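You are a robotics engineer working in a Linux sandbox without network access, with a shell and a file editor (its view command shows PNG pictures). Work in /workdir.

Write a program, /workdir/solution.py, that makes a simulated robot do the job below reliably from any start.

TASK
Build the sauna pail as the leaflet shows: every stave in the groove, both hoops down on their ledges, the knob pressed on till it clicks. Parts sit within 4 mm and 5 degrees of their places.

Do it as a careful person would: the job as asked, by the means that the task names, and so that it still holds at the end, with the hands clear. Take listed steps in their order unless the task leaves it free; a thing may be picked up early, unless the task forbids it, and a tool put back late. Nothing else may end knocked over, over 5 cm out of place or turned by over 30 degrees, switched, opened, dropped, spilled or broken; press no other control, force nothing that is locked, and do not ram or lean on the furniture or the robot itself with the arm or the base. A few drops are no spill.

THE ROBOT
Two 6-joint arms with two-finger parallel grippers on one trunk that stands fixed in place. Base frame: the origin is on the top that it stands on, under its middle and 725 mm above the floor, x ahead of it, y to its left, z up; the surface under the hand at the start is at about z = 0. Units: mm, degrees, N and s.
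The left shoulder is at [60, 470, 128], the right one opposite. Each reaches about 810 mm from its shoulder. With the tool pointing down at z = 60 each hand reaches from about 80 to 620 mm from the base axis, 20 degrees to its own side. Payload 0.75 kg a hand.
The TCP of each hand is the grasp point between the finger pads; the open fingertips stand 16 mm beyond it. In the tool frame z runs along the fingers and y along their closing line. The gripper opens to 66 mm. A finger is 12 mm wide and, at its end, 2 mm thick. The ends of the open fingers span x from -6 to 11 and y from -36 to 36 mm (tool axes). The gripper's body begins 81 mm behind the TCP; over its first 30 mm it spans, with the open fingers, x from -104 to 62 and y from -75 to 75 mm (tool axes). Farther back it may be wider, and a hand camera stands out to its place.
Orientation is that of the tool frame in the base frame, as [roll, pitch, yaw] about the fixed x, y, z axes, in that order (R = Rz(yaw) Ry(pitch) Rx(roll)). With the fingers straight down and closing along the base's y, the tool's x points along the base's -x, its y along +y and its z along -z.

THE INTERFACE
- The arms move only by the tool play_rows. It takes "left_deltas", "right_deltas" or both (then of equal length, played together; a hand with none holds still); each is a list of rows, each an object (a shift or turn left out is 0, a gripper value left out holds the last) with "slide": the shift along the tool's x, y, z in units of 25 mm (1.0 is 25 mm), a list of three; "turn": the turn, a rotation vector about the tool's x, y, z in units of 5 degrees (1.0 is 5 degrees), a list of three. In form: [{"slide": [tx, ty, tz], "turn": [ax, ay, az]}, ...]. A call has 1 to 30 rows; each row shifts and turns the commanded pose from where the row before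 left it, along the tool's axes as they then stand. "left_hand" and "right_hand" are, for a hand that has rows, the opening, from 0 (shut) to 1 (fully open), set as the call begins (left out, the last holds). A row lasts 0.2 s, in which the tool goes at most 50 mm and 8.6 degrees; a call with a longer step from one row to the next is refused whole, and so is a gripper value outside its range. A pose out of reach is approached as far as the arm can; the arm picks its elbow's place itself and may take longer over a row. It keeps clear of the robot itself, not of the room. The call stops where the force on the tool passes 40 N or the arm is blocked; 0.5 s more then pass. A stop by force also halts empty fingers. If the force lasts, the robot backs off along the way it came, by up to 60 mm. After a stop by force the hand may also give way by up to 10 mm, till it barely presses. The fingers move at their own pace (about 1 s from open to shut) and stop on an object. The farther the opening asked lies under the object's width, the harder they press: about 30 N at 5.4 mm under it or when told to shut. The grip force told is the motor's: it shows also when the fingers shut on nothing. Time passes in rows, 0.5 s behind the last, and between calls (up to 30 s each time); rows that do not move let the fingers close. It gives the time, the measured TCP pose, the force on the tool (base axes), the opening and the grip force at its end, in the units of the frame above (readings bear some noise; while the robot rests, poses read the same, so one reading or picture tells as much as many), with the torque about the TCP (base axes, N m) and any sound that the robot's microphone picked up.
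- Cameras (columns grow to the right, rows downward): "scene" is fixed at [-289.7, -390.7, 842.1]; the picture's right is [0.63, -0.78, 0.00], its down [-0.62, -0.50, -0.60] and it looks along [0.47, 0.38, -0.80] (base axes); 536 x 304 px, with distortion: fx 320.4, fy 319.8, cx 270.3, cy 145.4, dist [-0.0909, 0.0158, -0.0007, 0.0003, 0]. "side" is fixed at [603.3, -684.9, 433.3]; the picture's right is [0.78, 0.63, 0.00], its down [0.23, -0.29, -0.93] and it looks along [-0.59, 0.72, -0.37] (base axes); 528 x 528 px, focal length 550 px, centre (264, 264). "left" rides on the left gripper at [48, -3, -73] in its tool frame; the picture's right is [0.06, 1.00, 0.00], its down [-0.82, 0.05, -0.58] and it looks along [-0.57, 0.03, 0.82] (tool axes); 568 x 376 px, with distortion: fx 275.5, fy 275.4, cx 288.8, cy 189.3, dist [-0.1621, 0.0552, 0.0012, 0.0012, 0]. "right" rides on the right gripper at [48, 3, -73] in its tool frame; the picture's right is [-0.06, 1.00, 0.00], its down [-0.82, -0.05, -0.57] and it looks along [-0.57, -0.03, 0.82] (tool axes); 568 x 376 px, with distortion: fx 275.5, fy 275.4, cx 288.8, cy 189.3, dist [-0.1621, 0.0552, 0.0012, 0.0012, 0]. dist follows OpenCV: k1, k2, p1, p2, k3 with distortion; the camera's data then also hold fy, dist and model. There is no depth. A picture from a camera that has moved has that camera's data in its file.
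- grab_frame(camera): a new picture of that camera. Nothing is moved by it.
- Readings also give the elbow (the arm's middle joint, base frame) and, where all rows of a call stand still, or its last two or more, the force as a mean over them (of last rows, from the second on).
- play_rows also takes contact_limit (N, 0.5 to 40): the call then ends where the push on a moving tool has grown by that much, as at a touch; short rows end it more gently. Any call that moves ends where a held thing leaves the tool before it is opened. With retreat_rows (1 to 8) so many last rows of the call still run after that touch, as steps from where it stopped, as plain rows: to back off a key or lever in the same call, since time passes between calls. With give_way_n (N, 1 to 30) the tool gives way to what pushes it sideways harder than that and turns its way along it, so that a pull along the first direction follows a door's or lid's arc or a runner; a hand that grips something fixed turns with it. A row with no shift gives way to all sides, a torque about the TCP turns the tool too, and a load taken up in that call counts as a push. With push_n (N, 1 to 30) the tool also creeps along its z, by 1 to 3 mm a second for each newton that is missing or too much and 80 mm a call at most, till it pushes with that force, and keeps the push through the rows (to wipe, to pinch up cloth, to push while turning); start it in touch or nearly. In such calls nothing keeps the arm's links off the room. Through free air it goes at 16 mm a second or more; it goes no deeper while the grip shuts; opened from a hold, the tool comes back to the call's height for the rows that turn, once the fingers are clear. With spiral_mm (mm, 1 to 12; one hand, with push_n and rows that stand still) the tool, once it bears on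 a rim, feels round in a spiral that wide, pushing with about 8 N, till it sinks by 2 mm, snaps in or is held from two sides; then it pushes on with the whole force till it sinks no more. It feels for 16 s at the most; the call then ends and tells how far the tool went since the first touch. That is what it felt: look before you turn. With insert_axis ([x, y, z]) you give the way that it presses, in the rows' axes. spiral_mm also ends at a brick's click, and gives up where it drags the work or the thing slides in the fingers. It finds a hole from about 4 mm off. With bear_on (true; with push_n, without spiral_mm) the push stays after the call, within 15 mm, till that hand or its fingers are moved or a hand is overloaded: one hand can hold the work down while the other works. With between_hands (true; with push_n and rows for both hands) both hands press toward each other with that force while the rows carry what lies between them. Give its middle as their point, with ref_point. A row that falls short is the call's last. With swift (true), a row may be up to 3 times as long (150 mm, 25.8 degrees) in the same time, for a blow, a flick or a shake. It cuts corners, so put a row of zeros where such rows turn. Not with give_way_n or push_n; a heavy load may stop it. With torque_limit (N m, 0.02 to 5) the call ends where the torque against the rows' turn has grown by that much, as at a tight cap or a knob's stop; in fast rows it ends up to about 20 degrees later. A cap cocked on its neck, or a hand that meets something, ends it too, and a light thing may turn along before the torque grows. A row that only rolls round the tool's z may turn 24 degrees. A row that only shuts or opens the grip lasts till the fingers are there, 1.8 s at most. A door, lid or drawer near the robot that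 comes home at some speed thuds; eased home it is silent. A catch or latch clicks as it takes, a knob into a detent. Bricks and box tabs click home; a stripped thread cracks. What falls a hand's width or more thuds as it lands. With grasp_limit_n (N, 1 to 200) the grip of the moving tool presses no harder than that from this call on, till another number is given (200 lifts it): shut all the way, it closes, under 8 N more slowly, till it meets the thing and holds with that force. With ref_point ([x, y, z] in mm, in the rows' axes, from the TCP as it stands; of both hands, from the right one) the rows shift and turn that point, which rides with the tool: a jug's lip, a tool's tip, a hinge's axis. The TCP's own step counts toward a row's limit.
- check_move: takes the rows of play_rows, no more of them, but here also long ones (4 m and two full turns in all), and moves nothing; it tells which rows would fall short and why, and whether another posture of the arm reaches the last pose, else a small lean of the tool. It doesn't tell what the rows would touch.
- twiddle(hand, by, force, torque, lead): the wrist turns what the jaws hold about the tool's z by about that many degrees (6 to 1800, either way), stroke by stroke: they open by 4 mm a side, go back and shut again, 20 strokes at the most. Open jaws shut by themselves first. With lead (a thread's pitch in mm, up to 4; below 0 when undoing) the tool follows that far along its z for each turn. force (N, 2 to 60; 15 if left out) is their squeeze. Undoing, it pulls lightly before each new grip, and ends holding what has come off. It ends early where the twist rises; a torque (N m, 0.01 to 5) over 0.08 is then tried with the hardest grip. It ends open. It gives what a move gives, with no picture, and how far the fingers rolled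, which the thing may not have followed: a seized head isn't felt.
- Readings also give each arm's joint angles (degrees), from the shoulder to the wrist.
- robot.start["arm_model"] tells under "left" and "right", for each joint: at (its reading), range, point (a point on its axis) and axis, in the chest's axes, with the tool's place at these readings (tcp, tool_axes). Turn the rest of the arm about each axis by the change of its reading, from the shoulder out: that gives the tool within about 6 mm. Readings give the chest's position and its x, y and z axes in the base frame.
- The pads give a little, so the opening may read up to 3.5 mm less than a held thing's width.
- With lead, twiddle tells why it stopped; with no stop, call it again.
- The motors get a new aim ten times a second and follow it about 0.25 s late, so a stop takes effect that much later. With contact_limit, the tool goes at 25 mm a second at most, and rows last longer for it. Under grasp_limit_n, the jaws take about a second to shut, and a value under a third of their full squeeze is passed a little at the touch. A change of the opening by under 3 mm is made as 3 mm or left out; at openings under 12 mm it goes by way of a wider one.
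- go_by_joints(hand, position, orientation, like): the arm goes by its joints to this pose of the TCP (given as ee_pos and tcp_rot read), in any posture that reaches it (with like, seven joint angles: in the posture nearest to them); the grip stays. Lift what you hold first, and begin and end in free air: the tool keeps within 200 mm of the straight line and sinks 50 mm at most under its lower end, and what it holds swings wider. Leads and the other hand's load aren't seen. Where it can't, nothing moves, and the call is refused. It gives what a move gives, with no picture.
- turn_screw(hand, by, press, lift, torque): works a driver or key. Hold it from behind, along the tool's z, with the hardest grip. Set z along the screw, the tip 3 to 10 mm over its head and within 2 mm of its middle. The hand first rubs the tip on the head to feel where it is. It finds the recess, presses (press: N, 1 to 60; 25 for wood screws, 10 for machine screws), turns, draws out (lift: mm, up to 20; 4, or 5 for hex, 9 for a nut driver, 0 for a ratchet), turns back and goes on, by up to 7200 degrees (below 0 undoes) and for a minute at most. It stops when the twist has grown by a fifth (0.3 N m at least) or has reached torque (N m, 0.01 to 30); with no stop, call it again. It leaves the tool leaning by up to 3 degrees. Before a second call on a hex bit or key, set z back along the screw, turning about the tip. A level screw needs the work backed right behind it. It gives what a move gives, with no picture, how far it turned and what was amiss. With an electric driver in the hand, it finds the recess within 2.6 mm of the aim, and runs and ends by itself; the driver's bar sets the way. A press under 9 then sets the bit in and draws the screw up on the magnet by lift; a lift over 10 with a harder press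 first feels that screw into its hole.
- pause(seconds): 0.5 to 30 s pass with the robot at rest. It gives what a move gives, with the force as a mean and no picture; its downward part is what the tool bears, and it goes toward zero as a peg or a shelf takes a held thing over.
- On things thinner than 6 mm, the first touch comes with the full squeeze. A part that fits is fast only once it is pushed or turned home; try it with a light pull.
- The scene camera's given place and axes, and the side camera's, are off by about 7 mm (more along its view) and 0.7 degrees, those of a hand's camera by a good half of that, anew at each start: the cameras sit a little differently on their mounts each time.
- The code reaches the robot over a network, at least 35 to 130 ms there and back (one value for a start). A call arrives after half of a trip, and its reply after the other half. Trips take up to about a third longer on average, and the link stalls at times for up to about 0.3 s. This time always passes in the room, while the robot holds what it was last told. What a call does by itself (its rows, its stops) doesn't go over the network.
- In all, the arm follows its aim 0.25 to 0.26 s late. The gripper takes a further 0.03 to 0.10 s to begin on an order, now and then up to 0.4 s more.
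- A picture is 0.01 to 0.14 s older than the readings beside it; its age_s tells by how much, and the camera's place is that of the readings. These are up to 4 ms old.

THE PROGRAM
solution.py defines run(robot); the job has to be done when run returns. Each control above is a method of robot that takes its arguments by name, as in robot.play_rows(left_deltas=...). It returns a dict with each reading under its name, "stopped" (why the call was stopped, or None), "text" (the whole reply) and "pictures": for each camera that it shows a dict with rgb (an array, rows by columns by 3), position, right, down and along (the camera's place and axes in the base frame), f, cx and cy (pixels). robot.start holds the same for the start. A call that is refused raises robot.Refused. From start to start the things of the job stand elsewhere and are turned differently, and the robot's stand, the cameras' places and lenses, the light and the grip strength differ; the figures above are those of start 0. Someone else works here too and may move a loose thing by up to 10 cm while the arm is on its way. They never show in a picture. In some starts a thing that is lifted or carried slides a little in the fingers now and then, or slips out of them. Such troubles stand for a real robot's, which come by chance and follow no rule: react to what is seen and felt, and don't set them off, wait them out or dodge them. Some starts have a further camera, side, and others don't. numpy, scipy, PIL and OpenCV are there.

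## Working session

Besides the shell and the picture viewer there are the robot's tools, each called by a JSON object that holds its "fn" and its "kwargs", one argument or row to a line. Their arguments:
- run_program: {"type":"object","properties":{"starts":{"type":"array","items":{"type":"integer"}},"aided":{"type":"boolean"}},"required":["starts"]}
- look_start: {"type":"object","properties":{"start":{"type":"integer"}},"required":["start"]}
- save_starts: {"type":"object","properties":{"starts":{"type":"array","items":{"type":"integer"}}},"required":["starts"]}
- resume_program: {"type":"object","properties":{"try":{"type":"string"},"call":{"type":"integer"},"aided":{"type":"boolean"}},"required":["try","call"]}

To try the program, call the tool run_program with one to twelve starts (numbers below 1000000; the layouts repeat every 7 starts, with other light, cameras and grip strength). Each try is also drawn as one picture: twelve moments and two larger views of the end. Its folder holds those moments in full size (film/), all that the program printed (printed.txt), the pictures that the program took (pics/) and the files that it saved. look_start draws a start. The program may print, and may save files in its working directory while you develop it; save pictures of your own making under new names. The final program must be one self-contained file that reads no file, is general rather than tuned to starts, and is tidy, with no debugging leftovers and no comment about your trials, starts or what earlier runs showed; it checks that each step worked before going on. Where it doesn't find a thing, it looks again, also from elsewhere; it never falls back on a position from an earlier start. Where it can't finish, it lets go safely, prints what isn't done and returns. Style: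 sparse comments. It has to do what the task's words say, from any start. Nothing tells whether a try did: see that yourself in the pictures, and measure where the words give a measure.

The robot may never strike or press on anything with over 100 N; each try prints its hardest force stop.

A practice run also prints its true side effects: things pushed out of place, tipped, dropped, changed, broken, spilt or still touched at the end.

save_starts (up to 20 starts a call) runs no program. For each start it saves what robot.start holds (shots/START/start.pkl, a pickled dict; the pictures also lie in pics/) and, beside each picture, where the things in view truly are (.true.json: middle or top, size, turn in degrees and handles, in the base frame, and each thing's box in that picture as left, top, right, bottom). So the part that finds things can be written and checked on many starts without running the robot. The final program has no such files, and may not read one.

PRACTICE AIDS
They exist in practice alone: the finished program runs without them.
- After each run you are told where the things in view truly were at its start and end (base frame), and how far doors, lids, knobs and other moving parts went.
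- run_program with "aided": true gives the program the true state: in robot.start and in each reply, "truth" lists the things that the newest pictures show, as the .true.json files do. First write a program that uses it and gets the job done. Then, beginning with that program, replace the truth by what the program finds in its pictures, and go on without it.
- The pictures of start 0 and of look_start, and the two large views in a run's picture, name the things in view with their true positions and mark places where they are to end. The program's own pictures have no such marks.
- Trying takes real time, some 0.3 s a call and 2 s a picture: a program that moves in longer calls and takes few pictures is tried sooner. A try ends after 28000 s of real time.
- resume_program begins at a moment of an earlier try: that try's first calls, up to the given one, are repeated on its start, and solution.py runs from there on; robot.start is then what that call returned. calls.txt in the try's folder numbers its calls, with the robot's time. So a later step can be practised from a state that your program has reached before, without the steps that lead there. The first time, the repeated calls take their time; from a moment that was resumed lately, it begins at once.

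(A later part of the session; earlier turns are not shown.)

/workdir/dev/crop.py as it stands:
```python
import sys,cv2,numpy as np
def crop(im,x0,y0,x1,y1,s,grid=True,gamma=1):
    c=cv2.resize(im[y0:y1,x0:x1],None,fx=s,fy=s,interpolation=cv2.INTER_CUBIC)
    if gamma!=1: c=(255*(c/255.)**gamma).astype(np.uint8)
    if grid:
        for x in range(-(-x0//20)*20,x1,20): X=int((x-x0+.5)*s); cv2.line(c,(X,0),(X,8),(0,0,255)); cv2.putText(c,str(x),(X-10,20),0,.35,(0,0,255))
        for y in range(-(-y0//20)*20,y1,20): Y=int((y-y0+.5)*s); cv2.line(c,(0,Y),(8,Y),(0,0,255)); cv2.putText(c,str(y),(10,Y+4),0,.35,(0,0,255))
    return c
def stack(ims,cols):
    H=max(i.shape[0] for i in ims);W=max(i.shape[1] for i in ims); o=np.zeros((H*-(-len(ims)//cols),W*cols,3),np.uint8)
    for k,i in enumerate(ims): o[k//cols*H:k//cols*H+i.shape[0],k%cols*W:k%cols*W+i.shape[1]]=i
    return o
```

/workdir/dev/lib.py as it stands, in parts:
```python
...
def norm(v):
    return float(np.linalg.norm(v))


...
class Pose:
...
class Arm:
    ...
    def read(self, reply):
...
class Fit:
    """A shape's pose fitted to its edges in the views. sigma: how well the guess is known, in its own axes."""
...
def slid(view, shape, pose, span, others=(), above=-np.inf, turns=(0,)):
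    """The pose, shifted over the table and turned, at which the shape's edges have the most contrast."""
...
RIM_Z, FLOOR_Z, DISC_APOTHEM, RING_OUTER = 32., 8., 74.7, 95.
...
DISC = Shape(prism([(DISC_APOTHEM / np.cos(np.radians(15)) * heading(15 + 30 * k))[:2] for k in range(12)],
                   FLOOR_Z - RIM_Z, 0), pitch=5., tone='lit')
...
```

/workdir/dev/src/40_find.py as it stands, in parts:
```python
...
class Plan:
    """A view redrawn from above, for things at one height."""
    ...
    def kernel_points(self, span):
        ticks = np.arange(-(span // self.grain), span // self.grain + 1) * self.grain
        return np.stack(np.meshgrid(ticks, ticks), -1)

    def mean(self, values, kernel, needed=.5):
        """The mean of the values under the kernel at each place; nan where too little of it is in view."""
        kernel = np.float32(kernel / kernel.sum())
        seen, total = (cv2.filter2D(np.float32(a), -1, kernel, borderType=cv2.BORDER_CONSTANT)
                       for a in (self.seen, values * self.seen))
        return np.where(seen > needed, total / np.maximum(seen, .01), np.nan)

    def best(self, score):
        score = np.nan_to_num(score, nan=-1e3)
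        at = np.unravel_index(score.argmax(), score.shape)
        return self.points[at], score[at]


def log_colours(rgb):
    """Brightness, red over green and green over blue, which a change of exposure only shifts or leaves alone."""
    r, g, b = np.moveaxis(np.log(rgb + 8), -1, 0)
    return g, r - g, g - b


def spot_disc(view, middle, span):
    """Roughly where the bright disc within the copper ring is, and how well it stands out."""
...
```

```bash
cd /workdir; cat dev/src/20_view.py dev/src/30_shapes.py dev/src/40_find.py
```

```text
# ---------------------------------------------------------------- pictures

def picture_pose(picture):
    axes = np.array([picture['right'], picture['down'], picture['along']], float).T
    return Pose(picture['position'], Rotation.from_matrix(axes).as_matrix())


def sample(image, uv):
    flat = np.asarray(uv, np.float32).reshape(-1, 2)
    grid = np.resize(flat, (len(flat) // 1024 + 1, 1024, 2)) if len(flat) else np.zeros((1, 1, 2), np.float32)
    values = cv2.remap(image, grid, None, cv2.INTER_LINEAR, borderMode=cv2.BORDER_REPLICATE)
    return values.reshape(-1, *image.shape[2:])[:len(flat)].reshape(*uv.shape[:-1], *image.shape[2:])


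class View:
    def __init__(self, picture):
        self.rgb = np.asarray(picture['rgb'], np.float32)
        self.pose = picture_pose(picture)
        self.focal = vec(picture['f'], picture.get('fy', picture['f']))
        self.middle = vec(picture['cx'], picture['cy'])
        self.dist = vec(*picture.get('dist', [0] * 5))
        self.size = vec(self.rgb.shape[1], self.rgb.shape[0])
        self.smooth = cv2.GaussianBlur(self.rgb, (0, 0), .7)
        self.fingers = []

    def project(self, points, pose=None):
        pose = pose or self.pose
        c = (np.asarray(points) - pose.p) @ pose.R
        z = np.maximum(c[..., 2], 1.)
        x, y = c[..., 0] / z, c[..., 1] / z
        r = np.minimum(x * x + y * y, 3.)
        k1, k2, p1, p2, k3 = self.dist
        d = 1 + r * (k1 + r * (k2 + r * k3))
        return self.middle + self.focal * np.stack([x * d + 2 * p1 * x * y + p2 * (r + 2 * x * x),
                                                    y * d + p1 * (r + 2 * y * y) + 2 * p2 * x * y], -1)

    def inside(self, uv, margin=3):
        return np.all((uv > margin) & (uv < self.size - 1 - margin), axis=-1)

    def hidden(self, points, others=()):
        mask = ~self.inside(self.project(points))
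        for shape, pose in [*self.fingers, *others]:
            back = pose.inv()
            mask[~mask] = shape.hides(back(points[~mask]), back(self.pose.p), shape.margin)
        return mask


class Shape:
    """Points on a thing's edges with the two faces that meet there, and the convex blocks that it is made of."""

    def __init__(self, *hulls, pitch=4., tone=None, margin=.8):
        self.margin, self.tone = margin, tone
        self.rows = np.zeros((0, 4, 3))
        hulls = [ConvexHull(corners) for corners in hulls]
        self.blocks = [np.unique(hull.equations.round(4), axis=0) for hull in hulls]
        for hull in hulls:
            for i, facet in enumerate(hull.simplices):
                for k, j in enumerate(hull.neighbors[i]):
                    faces = hull.equations[[i, j], :3]
                    if i < j and faces[0] @ faces[1] < .9999:
                        self.add_line(*hull.points[np.delete(facet, k)], *faces, pitch)
        for block in self.blocks:
            point, _, first, second = self.rows.transpose(1, 0, 2)
            covered = [((point + .3 * (a - 1.5 * b)) @ block[:, :3].T + block[:, 3]).max(1) < 0
                       for a, b in ((first, second), (second, first))]
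            self.rows = self.rows[~(covered[0] | covered[1]) | ((first * second).sum(1) > .6)]

    def add_line(self, a, b, first, second, pitch):
        n = max(1, round(norm(b - a) / pitch))
        rows = [[a + (b - a) * (i + .5) / n, unit(b - a), first, second] for i in range(n)]
        self.rows = np.concatenate([self.rows, rows])

    def add_circle(self, radius, z, outward, upward, pitch=5.):
        for a in np.linspace(0, 360, round(2 * np.pi * radius / pitch), endpoint=False):
            row = [radius * heading(a) + z * UP, heading(a + 90), upward * UP, outward * heading(a)]
            self.rows = np.concatenate([self.rows, [row]])

    def hides(self, points, eye, margin):
        mask = np.zeros(len(points), bool)
        for block in self.blocks:
            near, far = points @ block[:, :3].T + block[:, 3] - margin, block[:, :3] @ eye + block[:, 3] - margin
            t = near / (near - far + 1e-9)
            enter, leave = np.where(near > 0, t, 0).max(1), np.where(far > 0, t, 1).min(1)
            mask |= (enter < leave) & ~((near > 0) & (far > 0)).any(1)
        return mask


class Outline:
    """The edges of a shape that a view should show."""

    def __init__(self, view, shape, pose, others=(), above=-np.inf):
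        self.view = view
        point, tangent, first, second = shape.rows.transpose(1, 0, 2)
        eye = pose.inv()(view.pose.p)
        a, b = (unit(eye - point) * first).sum(1), (unit(eye - point) * second).sum(1)
        sharp = ((first * second).sum(1) < .6) & (shape.tone != 'dark')
        keep = ((a * b < 0) | (sharp & (np.minimum(a, b) > .12))) & (pose(point)[:, 2] > above)
        keep[keep] = ~shape.hides(point[keep], eye, -.05)
        keep[keep] = ~view.hidden(pose(point[keep]), others)
        uv = view.project(pose(point))
        along = view.project(pose(point + .2 * tangent)) - uv
        keep &= np.linalg.norm(along, axis=1) > .03
        self.points, uv, along = point[keep], uv[keep], unit(along[keep])
        self.across = along[:, ::-1] * (-1, 1)
        top = (np.maximum(first[:, 2], second[:, 2]) > .99)[keep] & (shape.tone == 'lit')
        out = (first + second)[keep] - np.outer(top, UP)
        self.across *= np.sign(((view.project(pose(self.points + .2 * out)) - uv) * self.across).sum(1))[:, None]
        self.sign = top - 1. * (shape.tone == 'dark')

    def contrast(self, uv, half=1.):
        """Across each edge; where its brighter side is known, it counts only that way round."""
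        shape = (-1,) + (1,) * (uv.ndim - 2)
        across, sign = self.across.reshape(*shape, 2), self.sign.reshape(shape)
        step = sample(self.view.smooth, uv - half * across) - sample(self.view.smooth, uv + half * across)
        return np.where(sign, sign * step.sum(-1) / 3, np.linalg.norm(step, axis=-1) / 3 ** .5)

    def match(self, pose, reach):
        uv = self.view.project(pose(self.points))
        steps = np.arange(-reach - .5, reach + .6, .5)
        at, along = uv[:, None] + self.across[:, None] * steps[:, None], self.across[:, None, ::-1] * (-1, 1)
        c = sum(self.contrast(at + k * along) for k in (-1, 0, 1)) / 3
        low, mid, high = c[:, :-2], c[:, 1:-1], c[:, 2:]
        merit = np.sqrt(np.maximum(mid, 0)) * ((mid >= low) & (mid > high)) * np.exp(-(steps[1:-1] / reach) ** 2)
        best = np.arange(len(uv)), merit.argmax(1)
        bend = np.minimum(low[best] - 2 * mid[best] + high[best], -1e-6)
        shift = steps[1:-1][best[1]] + np.clip(.25 * (low[best] - high[best]) / bend, -.5, .5)
        self.found = uv + self.across * shift[:, None]
        self.weight = np.clip((mid[best] - 4) / 20, 0, 1) * (merit[best] > 0)

    def misses(self, pose):
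        return ((self.view.project(pose(self.points)) - self.found) * self.across).sum(1)


def solve(residuals, x, sigma, weight=1., scale=np.inf, rounds=4):
    """Robust least squares in which each unknown is also drawn to 0 by its sigma. Gives the covariance too."""
    x, prior = np.array(x, float), np.diag(1 / np.asarray(sigma, float) ** 2)
    for _ in range(rounds):
        r = residuals(x)
        J = np.array([residuals(x + d) - r for d in np.eye(len(x)) * .01]) / .01
        weighted = J * weight / (1 + (r / scale) ** 2)
        spread = np.linalg.inv(weighted @ J.T + prior)
        x -= spread @ (weighted @ r + prior @ x)
    return x, spread


class Fit:
    """A shape's pose fitted to its edges in the views. sigma: how well the guess is known, in its own axes."""

    def __init__(self, views, shape, guess, sigma, others=(), above=-np.inf, reaches=(5, 3, 2, 1.5), start=None):
        x = np.zeros(6)
        if start:
            x = np.r_[(guess.inv() @ start).p, turn_of(guess.R.T @ start.R)]
        for reach in reaches:
            outlines = [Outline(view, shape, guess.nudged(x), others, above) for view in views]
            for outline in outlines:
                outline.match(guess.nudged(x), reach)
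            weight = np.concatenate([outline.weight for outline in outlines])

            def misses(x):
                return np.concatenate([outline.misses(guess.nudged(x)) for outline in outlines])
            x, self.spread = solve(misses, x, sigma, 2 * weight, reach / 3, rounds=3)
        self.pose, self.outlines = guess.nudged(x), outlines
        self.count = int(((abs(misses(x)) < .8) & (weight > .15)).sum())
        self.share = self.count / max(len(weight), 1)

    def doubt(self, point=(0, 0, 0)):
        """Standard deviation of a point's place, along the shape's own axes."""
        J = np.hstack([np.eye(3), np.radians(np.cross(np.eye(3), point)).T])
        return np.sqrt(np.diag(J @ self.spread @ J.T))


def slid(view, shape, pose, span, others=(), above=-np.inf, turns=(0,)):
    """The pose, shifted over the table and turned, at which the shape's edges have the most contrast."""
    outline = Outline(view, shape, pose, others, above)
    if not len(outline.points):
        return pose
    grain = norm(pose(outline.points.mean(0)) - view.pose.p) / view.focal[0]
    ticks = np.arange(-span, span + .01, max(2 * grain, span / 16))
    shifts = np.stack([*np.meshgrid(ticks, ticks), np.zeros((len(ticks),) * 2)], -1).reshape(-1, 3)
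    best = []
    for turn in turns:
        turned = Pose(pose.p, rot_z(turn) @ pose.R)
        uv = view.project(turned(outline.points)[:, None] + shifts)
        score = (np.sqrt(np.clip(outline.contrast(uv, max(1.5, np.diff(ticks)[0] / grain * .7)), 0, 90))
                 * view.inside(uv)).mean(0)
        best.append((score.max(), turned.shifted(shifts[score.argmax()])))
    return max(best, key=lambda b: b[0])[1]


# ---------------------------------------------------------------- the parts and the fingers

RIM_Z, FLOOR_Z, DISC_APOTHEM, RING_OUTER = 32., 8., 74.7, 95.
STAVE_INNER, STAVE_HEIGHT, STAVE_HALF_ANGLE = 75., 128., 14.8
STAVE_STEPS = ((0, 58, 90.75), (58, 98, 87.9), (98, STAVE_HEIGHT, 85.))  # from, to, outer radius
RACK_Z = 12.


def prism(outline, low, high):
    return [(x, y, z) for x, y in outline for z in (low, high)]


def box(x, y, z):
    return [(a, b, c) for a in x for b in y for c in z]


def stave_blocks():
    """In the stave's own frame: the foot's inner edge runs along y through the origin, and x points outward."""
    half = STAVE_INNER * np.tan(np.radians(STAVE_HALF_ANGLE))
    angles = np.linspace(-STAVE_HALF_ANGLE, STAVE_HALF_ANGLE, 7)
    return [prism([(0, half), (0, -half)] + [(r * heading(a))[:2] - (STAVE_INNER, 0) for a in angles], low, high)
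            for low, high, r in STAVE_STEPS]


def finger_corners(side, gap=0.):
    corners = np.array([(-1.7, 0, 16), (7.9, 0, 16), (-1.7, 3.2, 16), (7.9, 3.2, 16),
                        (-23.5, 5.9, -45), (17.2, 5.5, -38), (-23.5, 25, -45), (19.2, 25, -38)])
    return (corners + (0, gap / 2, 0)) * (1, side, 1)


STAVE = Shape(*stave_blocks(), pitch=3., tone='lit')
DISC = Shape(prism([(DISC_APOTHEM / np.cos(np.radians(15)) * heading(15 + 30 * k))[:2] for k in range(12)],
                   FLOOR_Z - RIM_Z, 0), pitch=5., tone='lit')
DISC.rows = DISC.rows[DISC.rows[:, 0, 2] > -.1]
FINGERS = {s: Shape(finger_corners(s), box((-30, 24), (5 * s, 60 * s), (-70, -38)), margin=1.2) for s in (1, -1)}
OPEN_FINGERS = Shape(finger_corners(1, FULL_OPEN), finger_corners(-1, FULL_OPEN), pitch=2.5, tone='dark')
OPEN_FINGERS.rows = OPEN_FINGERS.rows[OPEN_FINGERS.rows[:, 0, 2] > -30]


# ---------------------------------------------------------------- finding things

class Plan:
    """A view redrawn from above, for things at one height."""

    def __init__(self, view, middle, span, z, grain):
        ticks = np.arange(-span, span + .01, grain)
        self.grain = grain
        self.points = np.stack([*np.meshgrid(middle[0] + ticks, middle[1] + ticks), np.full((len(ticks),) * 2, z)], -1)
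        self.rgb = sample(view.smooth, view.project(self.points))
        self.seen = ~view.hidden(self.points.reshape(-1, 3)).reshape(self.rgb.shape[:2])
        self.seen &= unit(self.points - view.pose.p) @ view.pose.R[:, 2] > .5

    def kernel_points(self, span):
        ticks = np.arange(-(span // self.grain), span // self.grain + 1) * self.grain
        return np.stack(np.meshgrid(ticks, ticks), -1)

    def mean(self, values, kernel, needed=.5):
        """The mean of the values under the kernel at each place; nan where too little of it is in view."""
        kernel = np.float32(kernel / kernel.sum())
        seen, total = (cv2.filter2D(np.float32(a), -1, kernel, borderType=cv2.BORDER_CONSTANT)
                       for a in (self.seen, values * self.seen))
        return np.where(seen > needed, total / np.maximum(seen, .01), np.nan)

    def best(self, score):
        score = np.nan_to_num(score, nan=-1e3)
        at = np.unravel_index(score.argmax(), score.shape)
        return self.points[at], score[at]


def log_colours(rgb):
    """Brightness, red over green and green over blue, which a change of exposure only shifts or leaves alone."""
    r, g, b = np.moveaxis(np.log(rgb + 8), -1, 0)
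    return g, r - g, g - b


def spot_disc(view, middle, span):
    """Roughly where the bright disc within the copper ring is, and how well it stands out."""
    plan = Plan(view, middle, span + 100, RIM_Z, 2.5)
    light, red, _ = log_colours(plan.rgb)
    r = np.linalg.norm(plan.kernel_points(115), axis=-1)
    inner, groove, ring, table = r < 68, (r > 80) & (r < 92), (r > 84) & (r < 96), (r > 102) & (r < 114)
    score = (plan.mean(light, inner, .4) - plan.mean(light, groove, .4)
             + plan.mean(red, ring, .4) - plan.mean(red, table, .3))
    return plan.best(np.where(np.linalg.norm(plan.points[..., :2] - middle[:2], axis=-1) < span, score, np.nan))


def fit_disc(view, middle, span, sigma):
    place, score = spot_disc(view, middle, span)
    if score > .5:
        rough = Fit([view], DISC, Pose(place), (20, 20, sigma[2], .1, .1, .1), reaches=(25, 18)).pose
        guess = slid(view, DISC, rough, 4, turns=range(-15, 15, 5))
        fit = Fit([view], DISC, guess, sigma, reaches=(12, 8, 5, 3, 1.5))
        if fit.share > .8 and fit.count > 50:
            return fit


def fit_mount(arm, views):
    """Where the hand's camera really sits, from the outline of the open fingers."""
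    view = copy.copy(views[0])
    view.smooth = np.sort([v.smooth for v in views], axis=0)[-2:].mean(0)
    view.pose, view.fingers = arm.stated_mount, []
    fit = Fit([view], OPEN_FINGERS, Pose(), (5, 5, 5, .3, .3, .3), reaches=(45, 30, 20, 12, 6, 3, 2))
    note('mount', arm.name, fit.share, fit.count, fit.pose.p, turn_of(fit.pose.R))  #DBG
    return fit.pose.inv() @ arm.stated_mount if fit.share > .6 else None


def calibrate(sightings):
    """Joint offsets that bring all sightings (arm, joint readings, disc in the camera's frame) to one place."""
    arms = list(dict.fromkeys(arm for arm, _, _ in sightings))
    arm, q, disc = sightings[0]
    first = arm.forward(q + arm.offsets) @ arm.mount @ disc
    known = np.concatenate([[0, 0, 0]] + [np.r_[arm.offsets, np.zeros(6)] for arm in arms])

    def pail(x):
        return standing(first.p[0] + x[0], first.p[1] + x[1], RIM_Z, bearing(first.R[:, 0]) + x[2])

    def misses(x):
        rows, back = [], pail(x).inv()
        for arm, q, disc in sightings:
            own = x[3 + 12 * arms.index(arm):][:12]
            miss = back @ arm.forward(q + own[:6]) @ arm.mount.nudged(own[6:]) @ disc
            rows.append(np.r_[miss.p / .5, miss.R[:2, 2] / np.radians(.3), wrap(bearing(miss.R[:, 0]), 30) / .2])
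        return np.ravel(rows)

    sigma = [100] * 3 + ([2, 2, 2, 4, 4, 6] + [.7] * 3 + [.2] * 3) * len(arms)
    x, _ = solve(misses, known, sigma, rounds=3)
    x, spread = solve(misses, x, sigma, scale=3)
    note('calib', len(sightings), np.sqrt((misses(x).reshape(-1, 6) ** 2).mean(0)) * vec(.5, .5, .5, .3, .3, .2), pail(x).p, bearing(pail(x).R[:, 0]))  #DBG
    for i, arm in enumerate(arms): note('  ', arm.name, x[3 + 12 * i:][:12], '+-', np.sqrt(np.diag(spread))[3 + 12 * i:][:6])  #DBG
    return pail(x), {arm: x[3 + 12 * i:][:12] for i, arm in enumerate(arms)}, float(np.median(abs(misses(x))))
```

```bash
cd /workdir; cat dev/build.py dev/off.py dev/t1.py dev/x1.py; cat shots/0/pics/*scene*.true.json | head -c 5000
```

```text
import sys,glob,re
final='final' in sys.argv
extra=[a for a in sys.argv[1:] if a.endswith('.py')]
files=[f for f in sorted(glob.glob('/workdir/dev/src/*.py')) if not (extra and f.endswith('90_run.py'))]
s=''.join(open(f).read() for f in files)
open('/workdir/dev/lib.py','w').write(s)
s+=''.join(open(f).read() for f in extra)
if final:
    s=''.join(l for l in s.splitlines(True) if not l.rstrip().endswith('#DBG'))
    s=re.sub(r'\n{4,}','\n\n\n',s)
else:
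    s+='''

_run = run
def run(robot):
    import traceback
    try:
        _run(robot)
    except Exception:
        traceback.print_exc(); note(traceback.format_exc())
    finally:
        pickle.dump(LOG, open('log.pkl', 'wb')); open('notes.txt', 'w').write('\\n'.join(NOTES) + '\\n')
'''
open('/workdir/solution.py','w').write(s)
import sys,pickle; sys.path.insert(0,'/workdir/dev')
from lib import *
import lib
from crop import stack
from plot import scatter
class Fake:
    def __init__(s,n): s.start=pickle.load(open('/workdir/shots/%d/start.pkl'%n,'rb'))
    def grab_frame(s,camera): return {'pictures':{camera:s.next}}
def flush(): print('\n'.join(NOTES)); NOTES.clear()
def draw(view,fits=(),pts=(),s=2,box=None,gamma=1,text=None):
    im=cv2.resize(view.rgb,None,fx=s,fy=s,interpolation=cv2.INTER_CUBIC).clip(0,255); im=(255*(im/255)**gamma).astype(np.uint8)[...,::-1].copy()
    dot=lambda u,c:cv2.circle(im,tuple(((u+.5)*s-.5).round().astype(int).tolist()),1,c,-1)
    for f in fits:
        for o in f.outlines:
            if o.view.rgb is not view.rgb: continue
            for u,m,w in zip(view.project(f.pose(o.points)),o.misses(f.pose),o.weight): dot(u,(255,0,0) if w<.15 else (0,255,0) if abs(m)<.8 else (0,0,255))
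    for P in pts:
        for u in view.project(P):
            if view.inside(u,-1): dot(u,(255,0,255))
    if box is not None: im=im[int(box[1]*s):int(box[3]*s),int(box[0]*s):int(box[2]*s)].copy()
    if text: cv2.putText(im,text,(3,12),0,.45,(0,255,255))
    return im
def show(ims,cols): cv2.imwrite('/workdir/pics/m.png',stack(ims,cols))
def view_of(e):
    v=View(e['pic'])
    if 'pose' in e:
        v.pose=Pose(*e['pose']); v.tool=v.pose@Pose(*e['mount']).inv(); v.q=e['q']
        v.fingers=[(FINGERS[s],v.tool@Pose((0,s*e['width']/2,0))) for s in (1,-1)]
    return v
from off import *
import time
ims=[]
for n in [0,2]:
    L=pickle.load(open('runs/004_start%d/log.pkl'%n,'rb')); rb=Fake(n); S=[]
    for h in ['left','right']:
        arm=Arm(rb,h); V=[]
        for e in L:
            if e['kind']=='pic' and e['h']==h: rb.next=e['pic']; V.append(arm.look())
        m=fit_mount(arm,V[::4]); m2=fit_mount(arm,V[1::4]); arm.mount=m; t=time.time(); own=[]
        for e in L:
            if e['kind']=='pic' and e['h']==h:
                rb.next=e['pic']; v=arm.look(); f=fit_disc(v,vec(190,-20,0),120,(30,30,20,6,6,15))
                if f is None: print('fail',spot_disc(v,vec(190,-20,0),120)); ims.append(draw(v,s=1)); continue
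                own.append((arm,v.q,v.pose.inv()@f.pose))
        print('t',(time.time()-t)/len(V)); arm.offsets=calibrate(own)[1][arm][:6]; S+=own
    calibrate(S); calibrate(S[::4]); calibrate(S[1::4]); NOTES[:]=[x for x in NOTES if 'pic' not in x]; flush()
if ims: show(ims,3)

def things(robot,name):
    t=robot.start['truth']; t=t['things'] if isinstance(t,dict) else t
    return [x for x in t if x['name']==name]
def aim(cam,target,roll,arm):
    z=unit(np.array(target,float)-cam); x=unit(np.cross(z,UP))*-1; y=np.cross(z,x)
    return Pose(cam,np.c_[x,y,z]@rot_z(roll))@arm.mount.inv()
def run(robot):
    L,R=Arm(robot,'left'),Arm(robot,'right')
    L.offsets=vec(-.89,.86,-.88,-.15,2.91,-7.7); L.mount=L.stated_mount@Pose((0,0,0),rot_of((-.41,.2,.1))); L.mount=L.mount.shifted(L.mount.R@vec(1.2,.1,-3.9))
    R.offsets=vec(-1.84,-.48,.85,3.12,1.61,-.3); R.mount=R.stated_mount.shifted(R.stated_mount.R@vec(-4.6,1,6))
    L.swing(Pose((250,200,290),DOWN)); R.swing(Pose((250,-200,260),DOWN))
    rng=np.random.default_rng(0)
    R.swing(Pose((200,-60,200),DOWN))
    for i in range(14):
        g=Pose((rng.uniform(180,270),rng.uniform(-70,20),rng.uniform(130,170)),rot_z(rng.uniform(-40,40))@DOWN)
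        R.swing(g.shifted(vec(0,0,15))); R.line(g,step=8); note('target',g.p); R.settle(g,(0,0,110),within=.3,turn=.5)
        for k in range(2):
            g=g.shifted(rng.uniform(-2,2,3)*[1,1,0]); note('small'); R.settle(g,(0,0,110),within=.3,turn=.5)
    for w in [66,50,30,10,0]: R.grip(w); R.look()
    s=[t for t in things(robot,'stave') if t['centre'][1]<0][0]
    g=Pose((*s['centre'][:2],134),rot_z(s['yaw']+90)@DOWN)
    R.swing(Pose((220,-100,220),DOWN),g.shifted(vec(-60,0,70)),opening=66); R.look()
    R.line(g.shifted(vec(-20,0,40))); R.look()
    R.line(g.shifted(vec(0,0,30)),opening=36); R.settle(g.shifted(vec(0,0,30))); R.look()
    R.line(g,step=8); R.look(); note('w',R.grip(0)); R.look()
    R.line(g.shifted(vec(0,0,40)),step=8); R.look(); R.line(g.shifted(vec(0,0,130))); R.look()
    c=vec(230,-110,215)
    R.line(Pose((230,-110,264),DOWN)); R.line(Pose(c,DOWN)); R.look()
    T=rot_x(65)
    def rp(yaw,d=0): return Pose(vec(230,-48,215)+d*vec(0,.906,-.42),T@rot_z(yaw)@DOWN)
    R.swing(Pose((230,-80,240),DOWN),rp(0))
    L.swing(Pose((243,130,285),DOWN)); L.line(Pose((243,45,265),DOWN),rest=2)
    for yaw in [0,30,60,90,120,150,170]:
        note(R.slack(rp(yaw)),R.slack(rp(-yaw)))
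    for yaw in [0,-30,-60,-90,-120,-150,-180]:
        if R.slack(rp(yaw))>0: R.swing(rp(yaw),rest=2); L.look(); R.look()
    R.swing(rp(-90))
    L.line(Pose((243,110,240),rot_x(-25)@DOWN),rest=2); L.look()
    R.swing(rp(0),rest=2); L.look()
{"time_s": 0.0, "things": [{"name": "pail bottom", "centre": [186.0, 13.0, 16.0], "size": [190.0, 190.0, 32.0], "yaw": -77.0, "tilt": 0, "foot_top_z": [0.0, 32.0], "box": [239, 120, 298, 173]}, {"name": "handle stave", "centre": [258.0, 278.0, 111.0], "size": [16.0, 47.0, 197.0], "yaw": -101.0, "tilt": 0, "foot_top_z": [12.0, 209.0], "box": [215, 51, 229, 91]}, {"name": "stave", "centre": [249.0, 229.0, 76.0], "size": [16.0, 47.0, 128.0], "yaw": -101.0, "tilt": 0, "foot_top_z": [12.0, 140.0], "box": [223, 73, 237, 105]}, {"name": "stave", "centre": [239.0, 180.0, 76.0], "size": [16.0, 47.0, 128.0], "yaw": -101.0, "tilt": 0, "foot_top_z": [12.0, 140.0], "box": [232, 81, 248, 115]}, {"name": "stave", "centre": [199.0, 289.0, 76.0], "size": [16.0, 47.0, 128.0], "yaw": -101.0, "tilt": 0, "foot_top_z": [12.0, 140.0], "box": [200, 73, 213, 106]}, {"name": "stave", "centre": [190.0, 240.0, 76.0], "size": [16.0, 47.0, 128.0], "yaw": -101.0, "tilt": 0, "foot_top_z": [12.0, 140.0], "box": [208, 80, 222, 114]}, {"name": "stave", "centre": [180.0, 191.0, 76.0], "size": [16.0, 47.0, 128.0], "yaw": -101.0, "tilt": 0, "foot_top_z": [12.0, 140.0], "box": [217, 89, 234, 123]}, {"name": "stave", "centre": [247.0, -223.0, 76.0], "size": [16.0, 47.0, 128.0], "yaw": -97.0, "tilt": 0, "foot_top_z": [12.0, 140.0], "box": [336, 143, 354, 178]}, {"name": "stave", "centre": [241.0, -272.0, 76.0], "size": [16.0, 47.0, 128.0], "yaw": -97.0, "tilt": 0, "foot_top_z": [12.0, 140.0], "box": [351, 153, 369, 190]}, {"name": "stave", "centre": [235.0, -322.0, 76.0],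 "size": [16.0, 47.0, 128.0], "yaw": -97.0, "tilt": 0, "foot_top_z": [12.0, 140.0], "box": [364, 165, 384, 200]}, {"name": "stave", "centre": [188.0, -215.0, 76.0], "size": [16.0, 47.0, 128.0], "yaw": -97.0, "tilt": 0, "foot_top_z": [12.0, 140.0], "box": [323, 155, 341, 191]}, {"name": "stave", "centre": [182.0, -265.0, 76.0], "size": [16.0, 47.0, 128.0], "yaw": -97.0, "tilt": 0, "foot_top_z": [12.0, 140.0], "box": [335, 166, 355, 202]}, {"name": "stave", "centre": [175.0, -314.0, 76.0], "size": [16.0, 47.0, 128.0], "yaw": -97.0, "tilt": 0, "foot_top_z": [12.0, 140.0], "box": [349, 179, 371, 214]}, {"name": "copper hoop", "centre": [38.0, 254.0, 9.0], "size": [183.0, 183.0, 18.0], "yaw": -89.0, "tilt": 0, "foot_top_z": [0.0, 18.0], "box": [156, 115, 212, 162]}, {"name": "black hoop", "centre": [23.0, -251.0, 9.0], "size": [177.0, 177.0, 18.0], "yaw": -84.0, "tilt": 0, "foot_top_z": [0.0, 18.0], "box": [273, 203, 339, 268]}, {"name": "grip knob", "centre": [18.0, -95.0, 14.0], "size": [31.0, 31.0, 28.0], "yaw": -94.0, "tilt": 0, "foot_top_z": [0.0, 28.0], "box": [255, 196, 266, 208]}]}
```

View /workdir/start0/pics/000_scene.png

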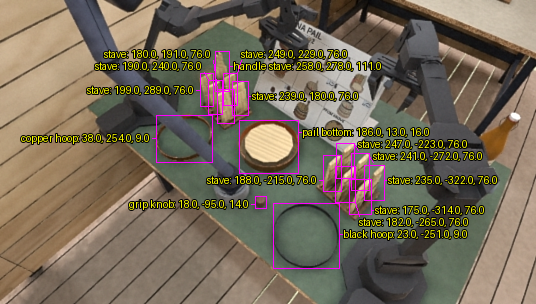

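View /workdir/start0/pics/000_side.png

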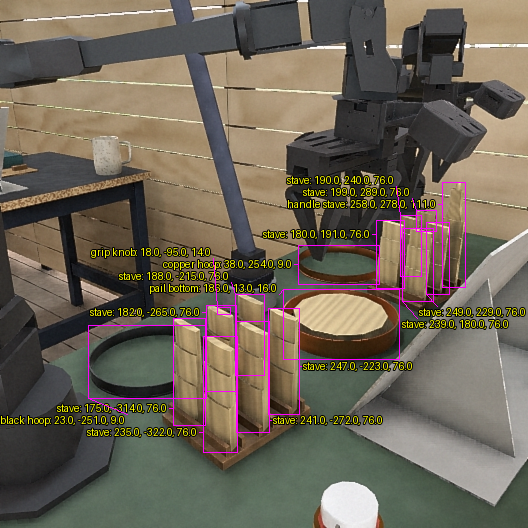

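```bash
cd /workdir; cat dev/mont.py dev/crop.py dev/g2.py; python3 - <<'E'
import json,glob
for n in range(7):
    T=json.load(open(glob.glob('shots/%d/pics/*scene*.true.json'%n)[0]))['things']
    print(n,[(t['name'][:2],*map(int,t['centre'][:2]),int(t['yaw'])) for t in T])
E
```

```text
import sys
from PIL import Image, ImageDraw
def mont(files, out, cols=3, scale=1, rot=False):
    ims=[Image.open(f).convert('RGB') for f in files]
    if rot: ims=[i.rotate(180) for i in ims]
    if scale!=1: ims=[i.resize((int(i.width*scale),int(i.height*scale)),Image.LANCZOS) for i in ims]
    W=max(i.width for i in ims);H=max(i.height for i in ims)
    o=Image.new('RGB',(W*min(cols,len(ims)),H*((len(ims)+cols-1)//cols)))
    for k,i in enumerate(ims):
        ImageDraw.Draw(i).text((3,3),files[k].split('/')[-1],fill=(255,255,0))
        o.paste(i,((k%cols)*W,(k//cols)*H))
    o.save(out)
if __name__=='__main__':
    import argparse
    a=argparse.ArgumentParser();a.add_argument('files',nargs='+');a.add_argument('-o',default='/workdir/pics/m.png');a.add_argument('-c',type=int,default=3);a.add_argument('-s',type=float,default=1);a.add_argument('-r',action='store_true')
    a=a.parse_args();mont(a.files,a.o,a.c,a.s,a.r)
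import sys,cv2,numpy as np
def crop(im,x0,y0,x1,y1,s,grid=True,gamma=1):
    c=cv2.resize(im[y0:y1,x0:x1],None,fx=s,fy=s,interpolation=cv2.INTER_CUBIC)
    if gamma!=1: c=(255*(c/255.)**gamma).astype(np.uint8)
    if grid:
        for x in range(-(-x0//20)*20,x1,20): X=int((x-x0+.5)*s); cv2.line(c,(X,0),(X,8),(0,0,255)); cv2.putText(c,str(x),(X-10,20),0,.35,(0,0,255))
        for y in range(-(-y0//20)*20,y1,20): Y=int((y-y0+.5)*s); cv2.line(c,(0,Y),(8,Y),(0,0,255)); cv2.putText(c,str(y),(10,Y+4),0,.35,(0,0,255))
    return c
def stack(ims,cols):
    H=max(i.shape[0] for i in ims);W=max(i.shape[1] for i in ims); o=np.zeros((H*-(-len(ims)//cols),W*cols,3),np.uint8)
    for k,i in enumerate(ims): o[k//cols*H:k//cols*H+i.shape[0],k%cols*W:k%cols*W+i.shape[1]]=i
    return o
import sys,pickle; sys.path.insert(0,'/workdir/dev')
from vis1 import *
r=np.arange(62,102,.1); z=np.arange(40,-4,-.1); Rr,Z=np.meshgrid(r,z)
acc=np.zeros(Rr.shape); n=0; lines=[]
for run in ['runs/004_start0','runs/004_start2']:
  for f in pickle.load(open(run+'/fits.pkl','rb')):
    cam=Cam(f['e']['pic']); p,R=f['fit'][:2]; c=np.array([*f['c'][:2],28.])
    p=c+(p-c)*74.3/76
    g=np.log(cam.rgb.astype(np.float32)+12)
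    for k in range(12):
        t=np.radians(f['yaw']+30*k); e=np.array([np.cos(t),np.sin(t),0]); u=np.array([-e[1],e[0],0])
        rel=p-[c[0],c[1],0]; cr,cz=rel@e,rel[2]
        # profile along the z=20 line
        s=np.arange(35,135,.1)
        X=np.array([c[0],c[1],20])+s[:,None,None]*e+np.linspace(-4,4,7)[None,:,None]*u
        uv=cam.proj(X,p,R)
        ok=((uv[...,0]>1)&(uv[...,0]<566)&(uv[...,1]>1)&(uv[...,1]<374)).all(1)
        pr=np.stack([samp(g[...,j],uv).mean(1) for j in range(3)],1)
        pr=cv2.GaussianBlur(pr[:,None].astype(np.float32),(1,0),sigmaX=.01,sigmaY=2)[:,0]
        d=np.linalg.norm(np.gradient(pr,axis=0),axis=1)*ok
        pk=[i for i in range(3,len(s)-3) if d[i]==d[max(0,i-6):i+7].max() and d[i]>.008 and ok[i-3] and ok[i+3]]
        for i in pk:
            sl=(cr-s[i])/(cz-20); lines.append((s[i],sl,d[i]))
pickle.dump(lines,open('/tmp/lines.pkl','wb'))
L=np.array(lines); print(len(L))
im=np.full((900,1500,3),255,np.uint8)
for s,sl,d in L:
    x=int((s-55)*25); y=int(450-sl*400); v=int(np.clip(200-d*3000,0,200))
    cv2.circle(im,(x,y),1,(v,v,v),-1)
for s in range(55,115,5): cv2.line(im,((s-55)*25,0),((s-55)*25,900),(255,200,200)); cv2.putText(im,str(s),((s-55)*25,12),0,.4,(255,0,0))
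for sl in np.arange(-1,1.1,.25): cv2.line(im,(0,int(450-sl*400)),(1500,int(450-sl*400)),(255,200,200)); cv2.putText(im,'%.2f'%sl,(0,int(450-sl*400)),0,.4,(255,0,0))
cv2.imwrite('pics/m.png',im)
0 [('pa', 186, 13, -77), ('ha', 258, 278, -101), ('st', 249, 229, -101), ('st', 239, 180, -101), ('st', 199, 289, -101), ('st', 190, 240, -101), ('st', 180, 191, -101), ('st', 247, -223, -97), ('st', 241, -272, -97), ('st', 235, -322, -97), ('st', 188, -215, -97), ('st', 182, -265, -97), ('st', 175, -314, -97), ('co', 38, 254, -89), ('bl', 23, -251, -84), ('gr', 18, -95, -94)]
1 [('pa', 207, -26, -95), ('ha', 319, 233, -106), ('st', 306, 185, -106), ('st', 292, 137, -106), ('st', 261, 249, -106), ('st', 248, 201, -106), ('st', 234, 153, -106), ('st', 323, -232, -93), ('st', 321, -282, -93), ('st', 319, -332, -93), ('st', 263, -229, -93), ('st', 261, -279, -93), ('st', 259, -329, -93), ('co', 73, 193, -90), ('bl', 71, -279, -100), ('gr', 67, -137, -73)]
2 [('pa', 218, -51, -94), ('ha', 312, 208, -97), ('st', 306, 159, -97), ('st', 300, 109, -97), ('st', 253, 216, -97), ('st', 247, 166, -97), ('st', 241, 116, -97), ('st', 310, -255, -99), ('st', 302, -304, -99), ('st', 295, -354, -99), ('st', 250, -246, -99), ('st', 243, -295, -99), ('st', 235, -344, -99), ('co', 81, 200, -100), ('bl', 78, -279, -80), ('gr', 32, -126, -89)]
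3 [('pa', 203, -39, -99), ('ha', 320, 242, -91), ('st', 320, 192, -91), ('st', 319, 142, -91), ('st', 260, 243, -91), ('st', 260, 193, -91), ('st', 259, 143, -91), ('st', 310, -261, -107), ('st', 296, -309, -107), ('st', 282, -357, -107), ('st', 253, -244, -107), ('st', 238, -292, -107), ('st', 224, -340, -107), ('co', 82, 199, -104), ('bl', 62, -266, -90), ('gr', -1, -117, -90)]
4 [('pa', 219, -53, -90), ('ha', 301, 198, -95), ('st', 297, 148, -95), ('st', 293, 98, -95), ('st', 241, 203, -95), ('st', 237, 153, -95), ('st', 233, 103, -95), ('st', 300, -250, -88), ('st', 302, -300, -88), ('st', 304, -350, -88), ('st', 240, -252, -88), ('st', 242, -302, -88), ('st', 244, -352, -88), ('co', 85, 207, -94), ('bl', 86, -271, -91), ('gr', 5, -121, -112)]
5 [('pa', 212, -37, -86), ('ha', 311, 251, -105), ('st', 298, 202, -105), ('st', 285, 154, -105), ('st', 253, 266, -105), ('st', 240, 218, -105), ('st', 227, 170, -105), ('st', 288, -264, -91), ('st', 287, -314, -91), ('st', 286, -364, -91), ('st', 228, -262, -91), ('st', 227, -312, -91), ('st', 226, -362, -91), ('co', 72, 201, -92), ('bl', 71, -277, -93), ('gr', 3, -134, -85)]
6 [('pa', 162, -15, -88), ('ha', 264, 226, -95), ('st', 260, 176, -95), ('st', 256, 126, -95), ('st', 204, 231, -95), ('st', 200, 181, -95), ('st', 196, 131, -95), ('st', 238, -197, -91), ('st', 238, -247, -91), ('st', 237, -297, -91), ('st', 178, -197, -91), ('st', 178, -247, -91), ('st', 177, -297, -91), ('co', 23, 238, -97), ('bl', 23, -262, -93), ('gr', 30, -118, -83)]
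```

```bash
cd /workdir; ls runs/008_start0/pics | grep png | tail -32 | tr '\n' ' '; python3 dev/mont.py $(ls runs/008_start0/pics/*right.png | sed -n '6,11p') -c 3
```

```text
000_right.png 000_scene.png 000_side.png 309_right.png 311_right.png 314_right.png 316_right.png 318_right.png 320_right.png 322_right.png 331_right.png 333_right.png 335_right.png 337_right.png 339_right.png 342_right.png 348_left.png 349_right.png 351_left.png 352_right.png 354_left.png 355_right.png 357_left.png 358_right.png 360_left.png 361_right.png 363_left.png 364_right.png 366_left.png 367_right.png 371_left.png 373_left.png 
```

View /workdir/pics/m.png

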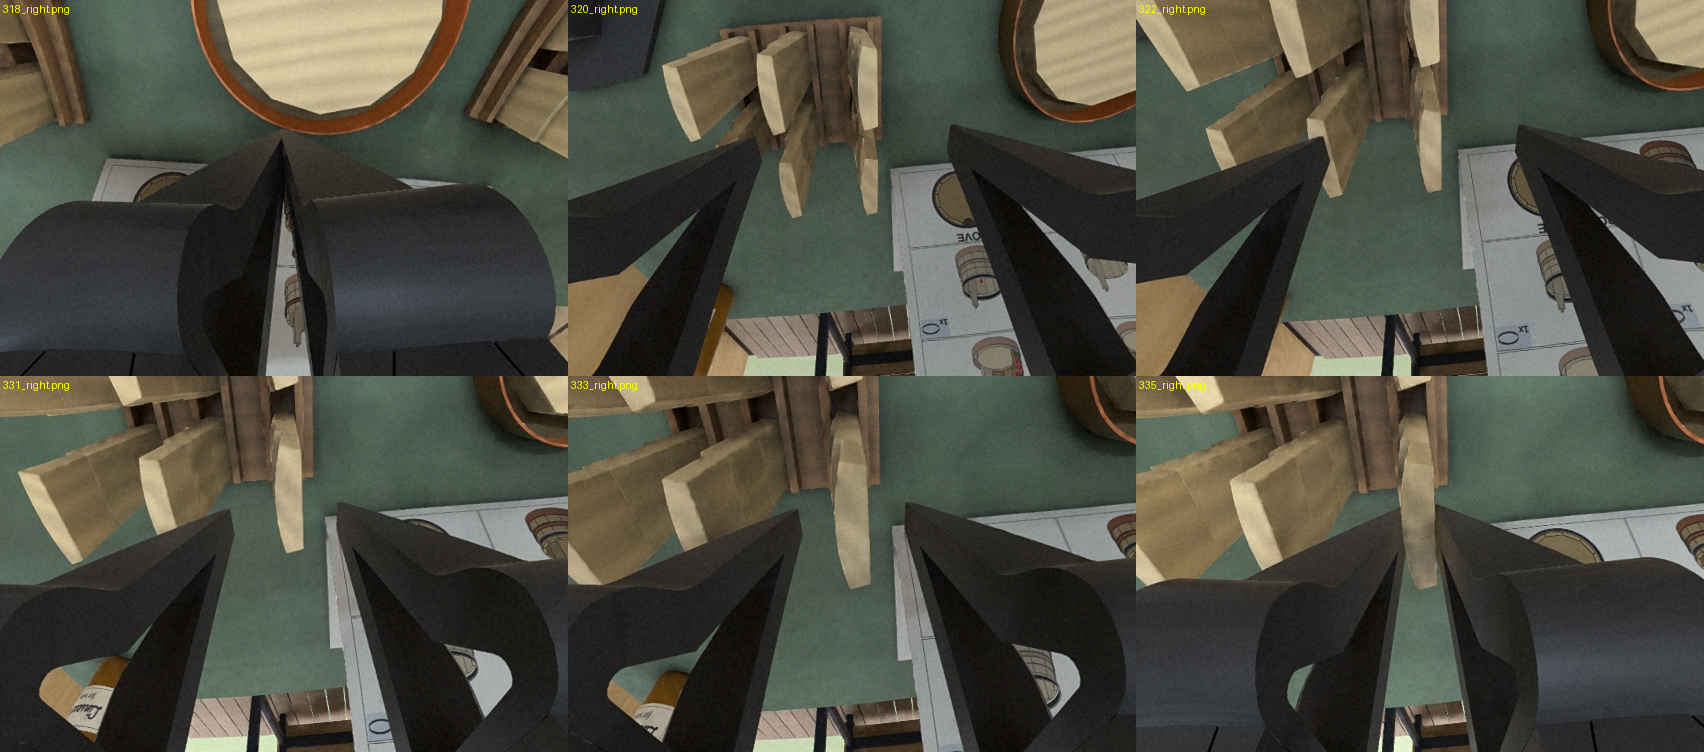

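```bash
cd /workdir; python3 - <<'E'
import sys; sys.path.insert(0,'dev')
from crop import *
ims=[crop(cv2.imread('runs/008_start0/pics/%d_right.png'%n),180,0,400,230,2) for n in (335,339,342)]
cv2.imwrite('pics/m.png',stack(ims,3))
E
```

```text
(no output)
```

View /workdir/pics/m.png

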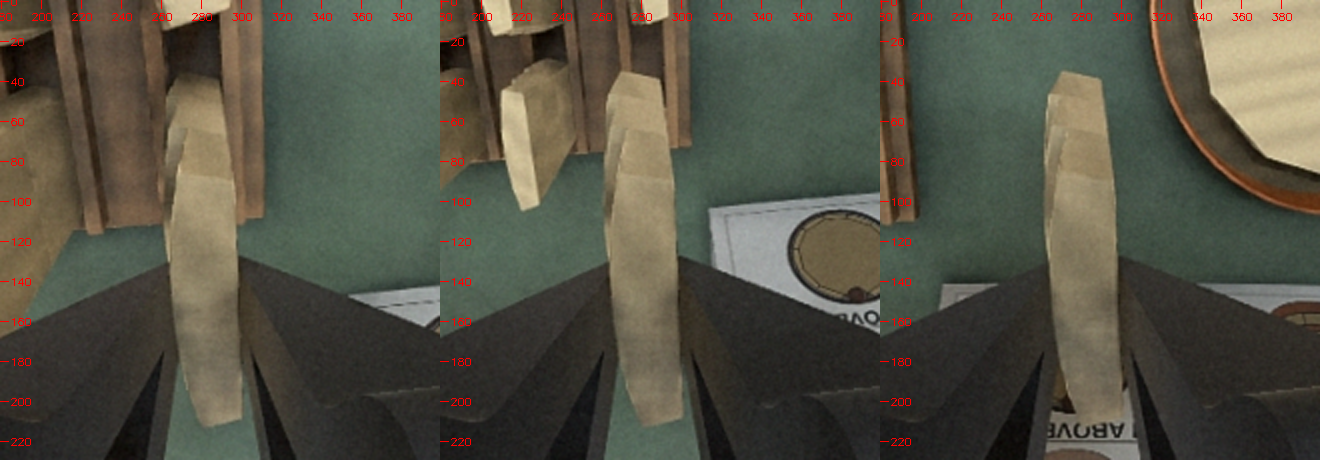

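```bash
cd /workdir; python3 - <<'E'
import re
s=open('dev/src/40_find.py').read()
a=s.index('def spot_disc'); b=s.index('def fit_mount')
s=s[:a]+'''def spot_disc(view, middle, span, heights=(0,)):
    """Roughly where the bright disc within the copper ring is, and how well it stands out."""
    found = []
    for height in heights:
        plan = Plan(view, middle, span + 100, RIM_Z + height, 2.5)
        light, red, _ = log_colours(plan.rgb)
        r = np.linalg.norm(plan.kernel_points(115), axis=-1)
        inner, brim, groove, ring, table = (r < 64), (r > 64) & (r < 74), (r > 78) & (r < 88), (r > 84) & (r < 96), r > 102
        score = (np.minimum(plan.mean(light, inner, .4), plan.mean(light, brim, .4)) - plan.mean(light, groove, .4)
                 + plan.mean(red, ring, .4) - plan.mean(red, table & (r < 114), .3))
        found.append(plan.best(score, middle, span))
    return max(found, key=lambda f: f[1])


def fit_disc(view, middle, span, sigma):
    place, score = spot_disc(view, middle, span, sigma[2] * np.linspace(-1.6, 1.6, 5))
    if score > .5:
        guess = slid(view, DISC, Pose(place), 4, turns=range(-15, 15, 5))
        fit = Fit([view], DISC, guess, sigma, reaches=(9, 7, 5, 3, 2, 1.5))
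        if fit.share > .8 and fit.count > 50:
            return fit


'''+s[b:]
s=s.replace('''    def best(self, score):
        score = np.nan_to_num(score, nan=-1e3)
''','''    def best(self, score, middle, span):
        near = np.linalg.norm(self.points[..., :2] - middle[:2], axis=-1) < span
        score = np.where(near & ~np.isnan(score), score, -1e3)
''')
open('dev/src/40_find.py','w').write(s)
E
python3 dev/build.py dev/x1.py; time python3 dev/t1.py
```

```text
t 0.39239923443113056
t 0.36708052669252667
mount left 0.99 89 [-4.52  3.56  5.87] [0.11 0.22 0.17]
mount left 0.99 89 [-4.54  3.53  5.93] [0.08 0.23 0.14]
calib 28 [0.16 0.14 0.21 0.2  0.16 0.06] [178.44  12.65  32.  ] -16.30
   left [-0.01  0.03 -0.41 -0.15  3.1  -6.34 -0.3   0.2   0.02 -0.11 -0.03  0.01] +- [1.97 0.1  0.13 0.05 0.09 0.3 ]
mount right 0.99 89 [ 4.6  -2.4  -2.68] [-0.07  0.01 -0.04]
mount right 0.99 89 [ 4.6  -2.42 -2.72] [-0.1   0.   -0.07]
calib 28 [0.13 0.19 0.31 0.2  0.11 0.07] [170.58  17.02  32.  ] -15.85
   right [-0.07 -0.5   0.43  3.19  1.94  0.22 -0.75 -0.87 -0.35 -0.   -0.08  0.01] +- [1.97 0.11 0.17 0.05 0.1  0.3 ]
calib 56 [0.15 0.2  0.28 0.2  0.16 0.07] [179.35  13.77  32.  ] -16.55
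   left [-0.16  0.   -0.37 -0.17  3.15 -6.75 -0.12  0.25 -0.08 -0.11 -0.    0.02] +- [0.1  0.1  0.13 0.05 0.08 0.28]
   right [-1.17 -0.58  0.57  3.19  1.96 -0.18 -0.92 -0.86 -0.43 -0.01 -0.12 -0.01] +- [0.09 0.11 0.16 0.05 0.1  0.27]
calib 14 [0.17 0.15 0.36 0.18 0.14 0.04] [178.65  14.87  32.  ] -16.62
   left [-0.2  -0.28  0.05 -0.07  2.97 -6.9  -0.02  0.24 -0.06 -0.14  0.01  0.02] +- [0.21 0.24 0.36 0.1  0.2  0.45]
   right [-1.02 -0.48  0.38  3.16  1.99  0.04 -0.75 -0.75 -0.22  0.02 -0.11 -0.02] +- [0.22 0.2  0.3  0.1  0.19 0.45]
calib 14 [0.1  0.21 0.31 0.18 0.12 0.09] [178.95  13.4   32.  ] -16.57
   left [-0.1   0.13 -0.52 -0.17  3.23 -6.68 -0.25  0.22 -0.24 -0.12  0.02  0.04] +- [0.21 0.21 0.3  0.09 0.19 0.44]
   right [-1.17 -0.71  0.77  3.22  1.88 -0.11 -0.53 -0.74 -0.52  0.02 -0.14 -0.06] +- [0.18 0.23 0.35 0.09 0.19 0.39]
t 0.33910952295575825
fail (array([215., -45.,  32.]), np.float32(1.3410951))
fail (array([215., -50.,  32.]), np.float32(1.6819139))
fail (array([197.5,  67.5,  32. ]), np.float32(0.25340936))
fail (array([220., -50.,  32.]), np.float32(1.6861757))
fail (array([220., -50.,  32.]), np.float32(1.4681537))
fail (array([217.5, -47.5,  32. ]), np.float32(1.5321504))
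t 0.35663847412381855
mount left 0.98 88 [-4.06  0.35  7.71] [ 0.15 -0.05  0.05]
mount left 0.98 88 [-4.08  0.33  7.76] [ 0.13 -0.04  0.01]
calib 28 [0.23 0.25 0.31 0.26 0.18 0.1 ] [211.89 -58.98  32.  ] -5.37
   left [-0.12 -0.1  -0.14  5.09 -1.66  1.25  0.35  0.21  0.16 -0.1  -0.07 -0.08] +- [1.96 0.12 0.18 0.05 0.11 0.3 ]
mount right 0.98 88 [-0.83  4.03  4.08] [-0.18 -0.02 -0.26]
mount right 0.98 88 [-0.86  4.01  4.17] [-0.16  0.   -0.28]
calib 22 [0.23 0.22 0.36 0.3  0.2  0.09] [221.67 -53.21  32.  ] -3.89
   right [ 0.03  0.11  0.15 -1.45 -0.04  2.85  0.33  0.57  0.67 -0.03 -0.02 -0.03] +- [1.98 0.11 0.15 0.06 0.09 0.26]
calib 50 [0.27 0.24 0.33 0.27 0.19 0.09] [224.58 -54.75  32.  ] -4.19
   left [-1.52 -0.13 -0.07  5.1  -1.64  1.03  0.42  0.24  0.12 -0.1  -0.04 -0.07] +- [0.09 0.11 0.18 0.05 0.11 0.26]
   right [-0.37  0.06  0.24 -1.45 -0.05  2.75  0.28  0.59  0.7  -0.03 -0.02 -0.03] +- [0.1  0.11 0.14 0.06 0.09 0.25]
calib 13 [0.23 0.23 0.25 0.28 0.14 0.1 ] [223.2  -56.41  32.  ] -4.18
   left [-1.26  0.07 -0.41  5.02 -1.63  1.31  0.29  0.3   0.01 -0.08 -0.06 -0.07] +- [0.18 0.2  0.3  0.11 0.18 0.41]
   right [-0.22 -0.36  0.86 -1.57 -0.26  2.87  0.42  0.48  0.47 -0.01  0.   -0.02] +- [0.19 0.23 0.33 0.13 0.19 0.32]
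calib 13 [0.19 0.15 0.35 0.22 0.15 0.05] [224.24 -53.89  32.  ] -4.20
   left [-1.53 -0.36  0.35  5.1  -1.81  0.95  0.34  0.37  0.01 -0.06 -0.05 -0.07] +- [0.22 0.29 0.48 0.12 0.27 0.48]
   right [-0.39  0.35 -0.16 -1.34  0.15  2.65 -0.06  0.5   0.27 -0.04  0.05  0.05] +- [0.25 0.21 0.3  0.12 0.18 0.37]
real	0m47.844s
user	1m24.712s
sys	0m0.623s
```

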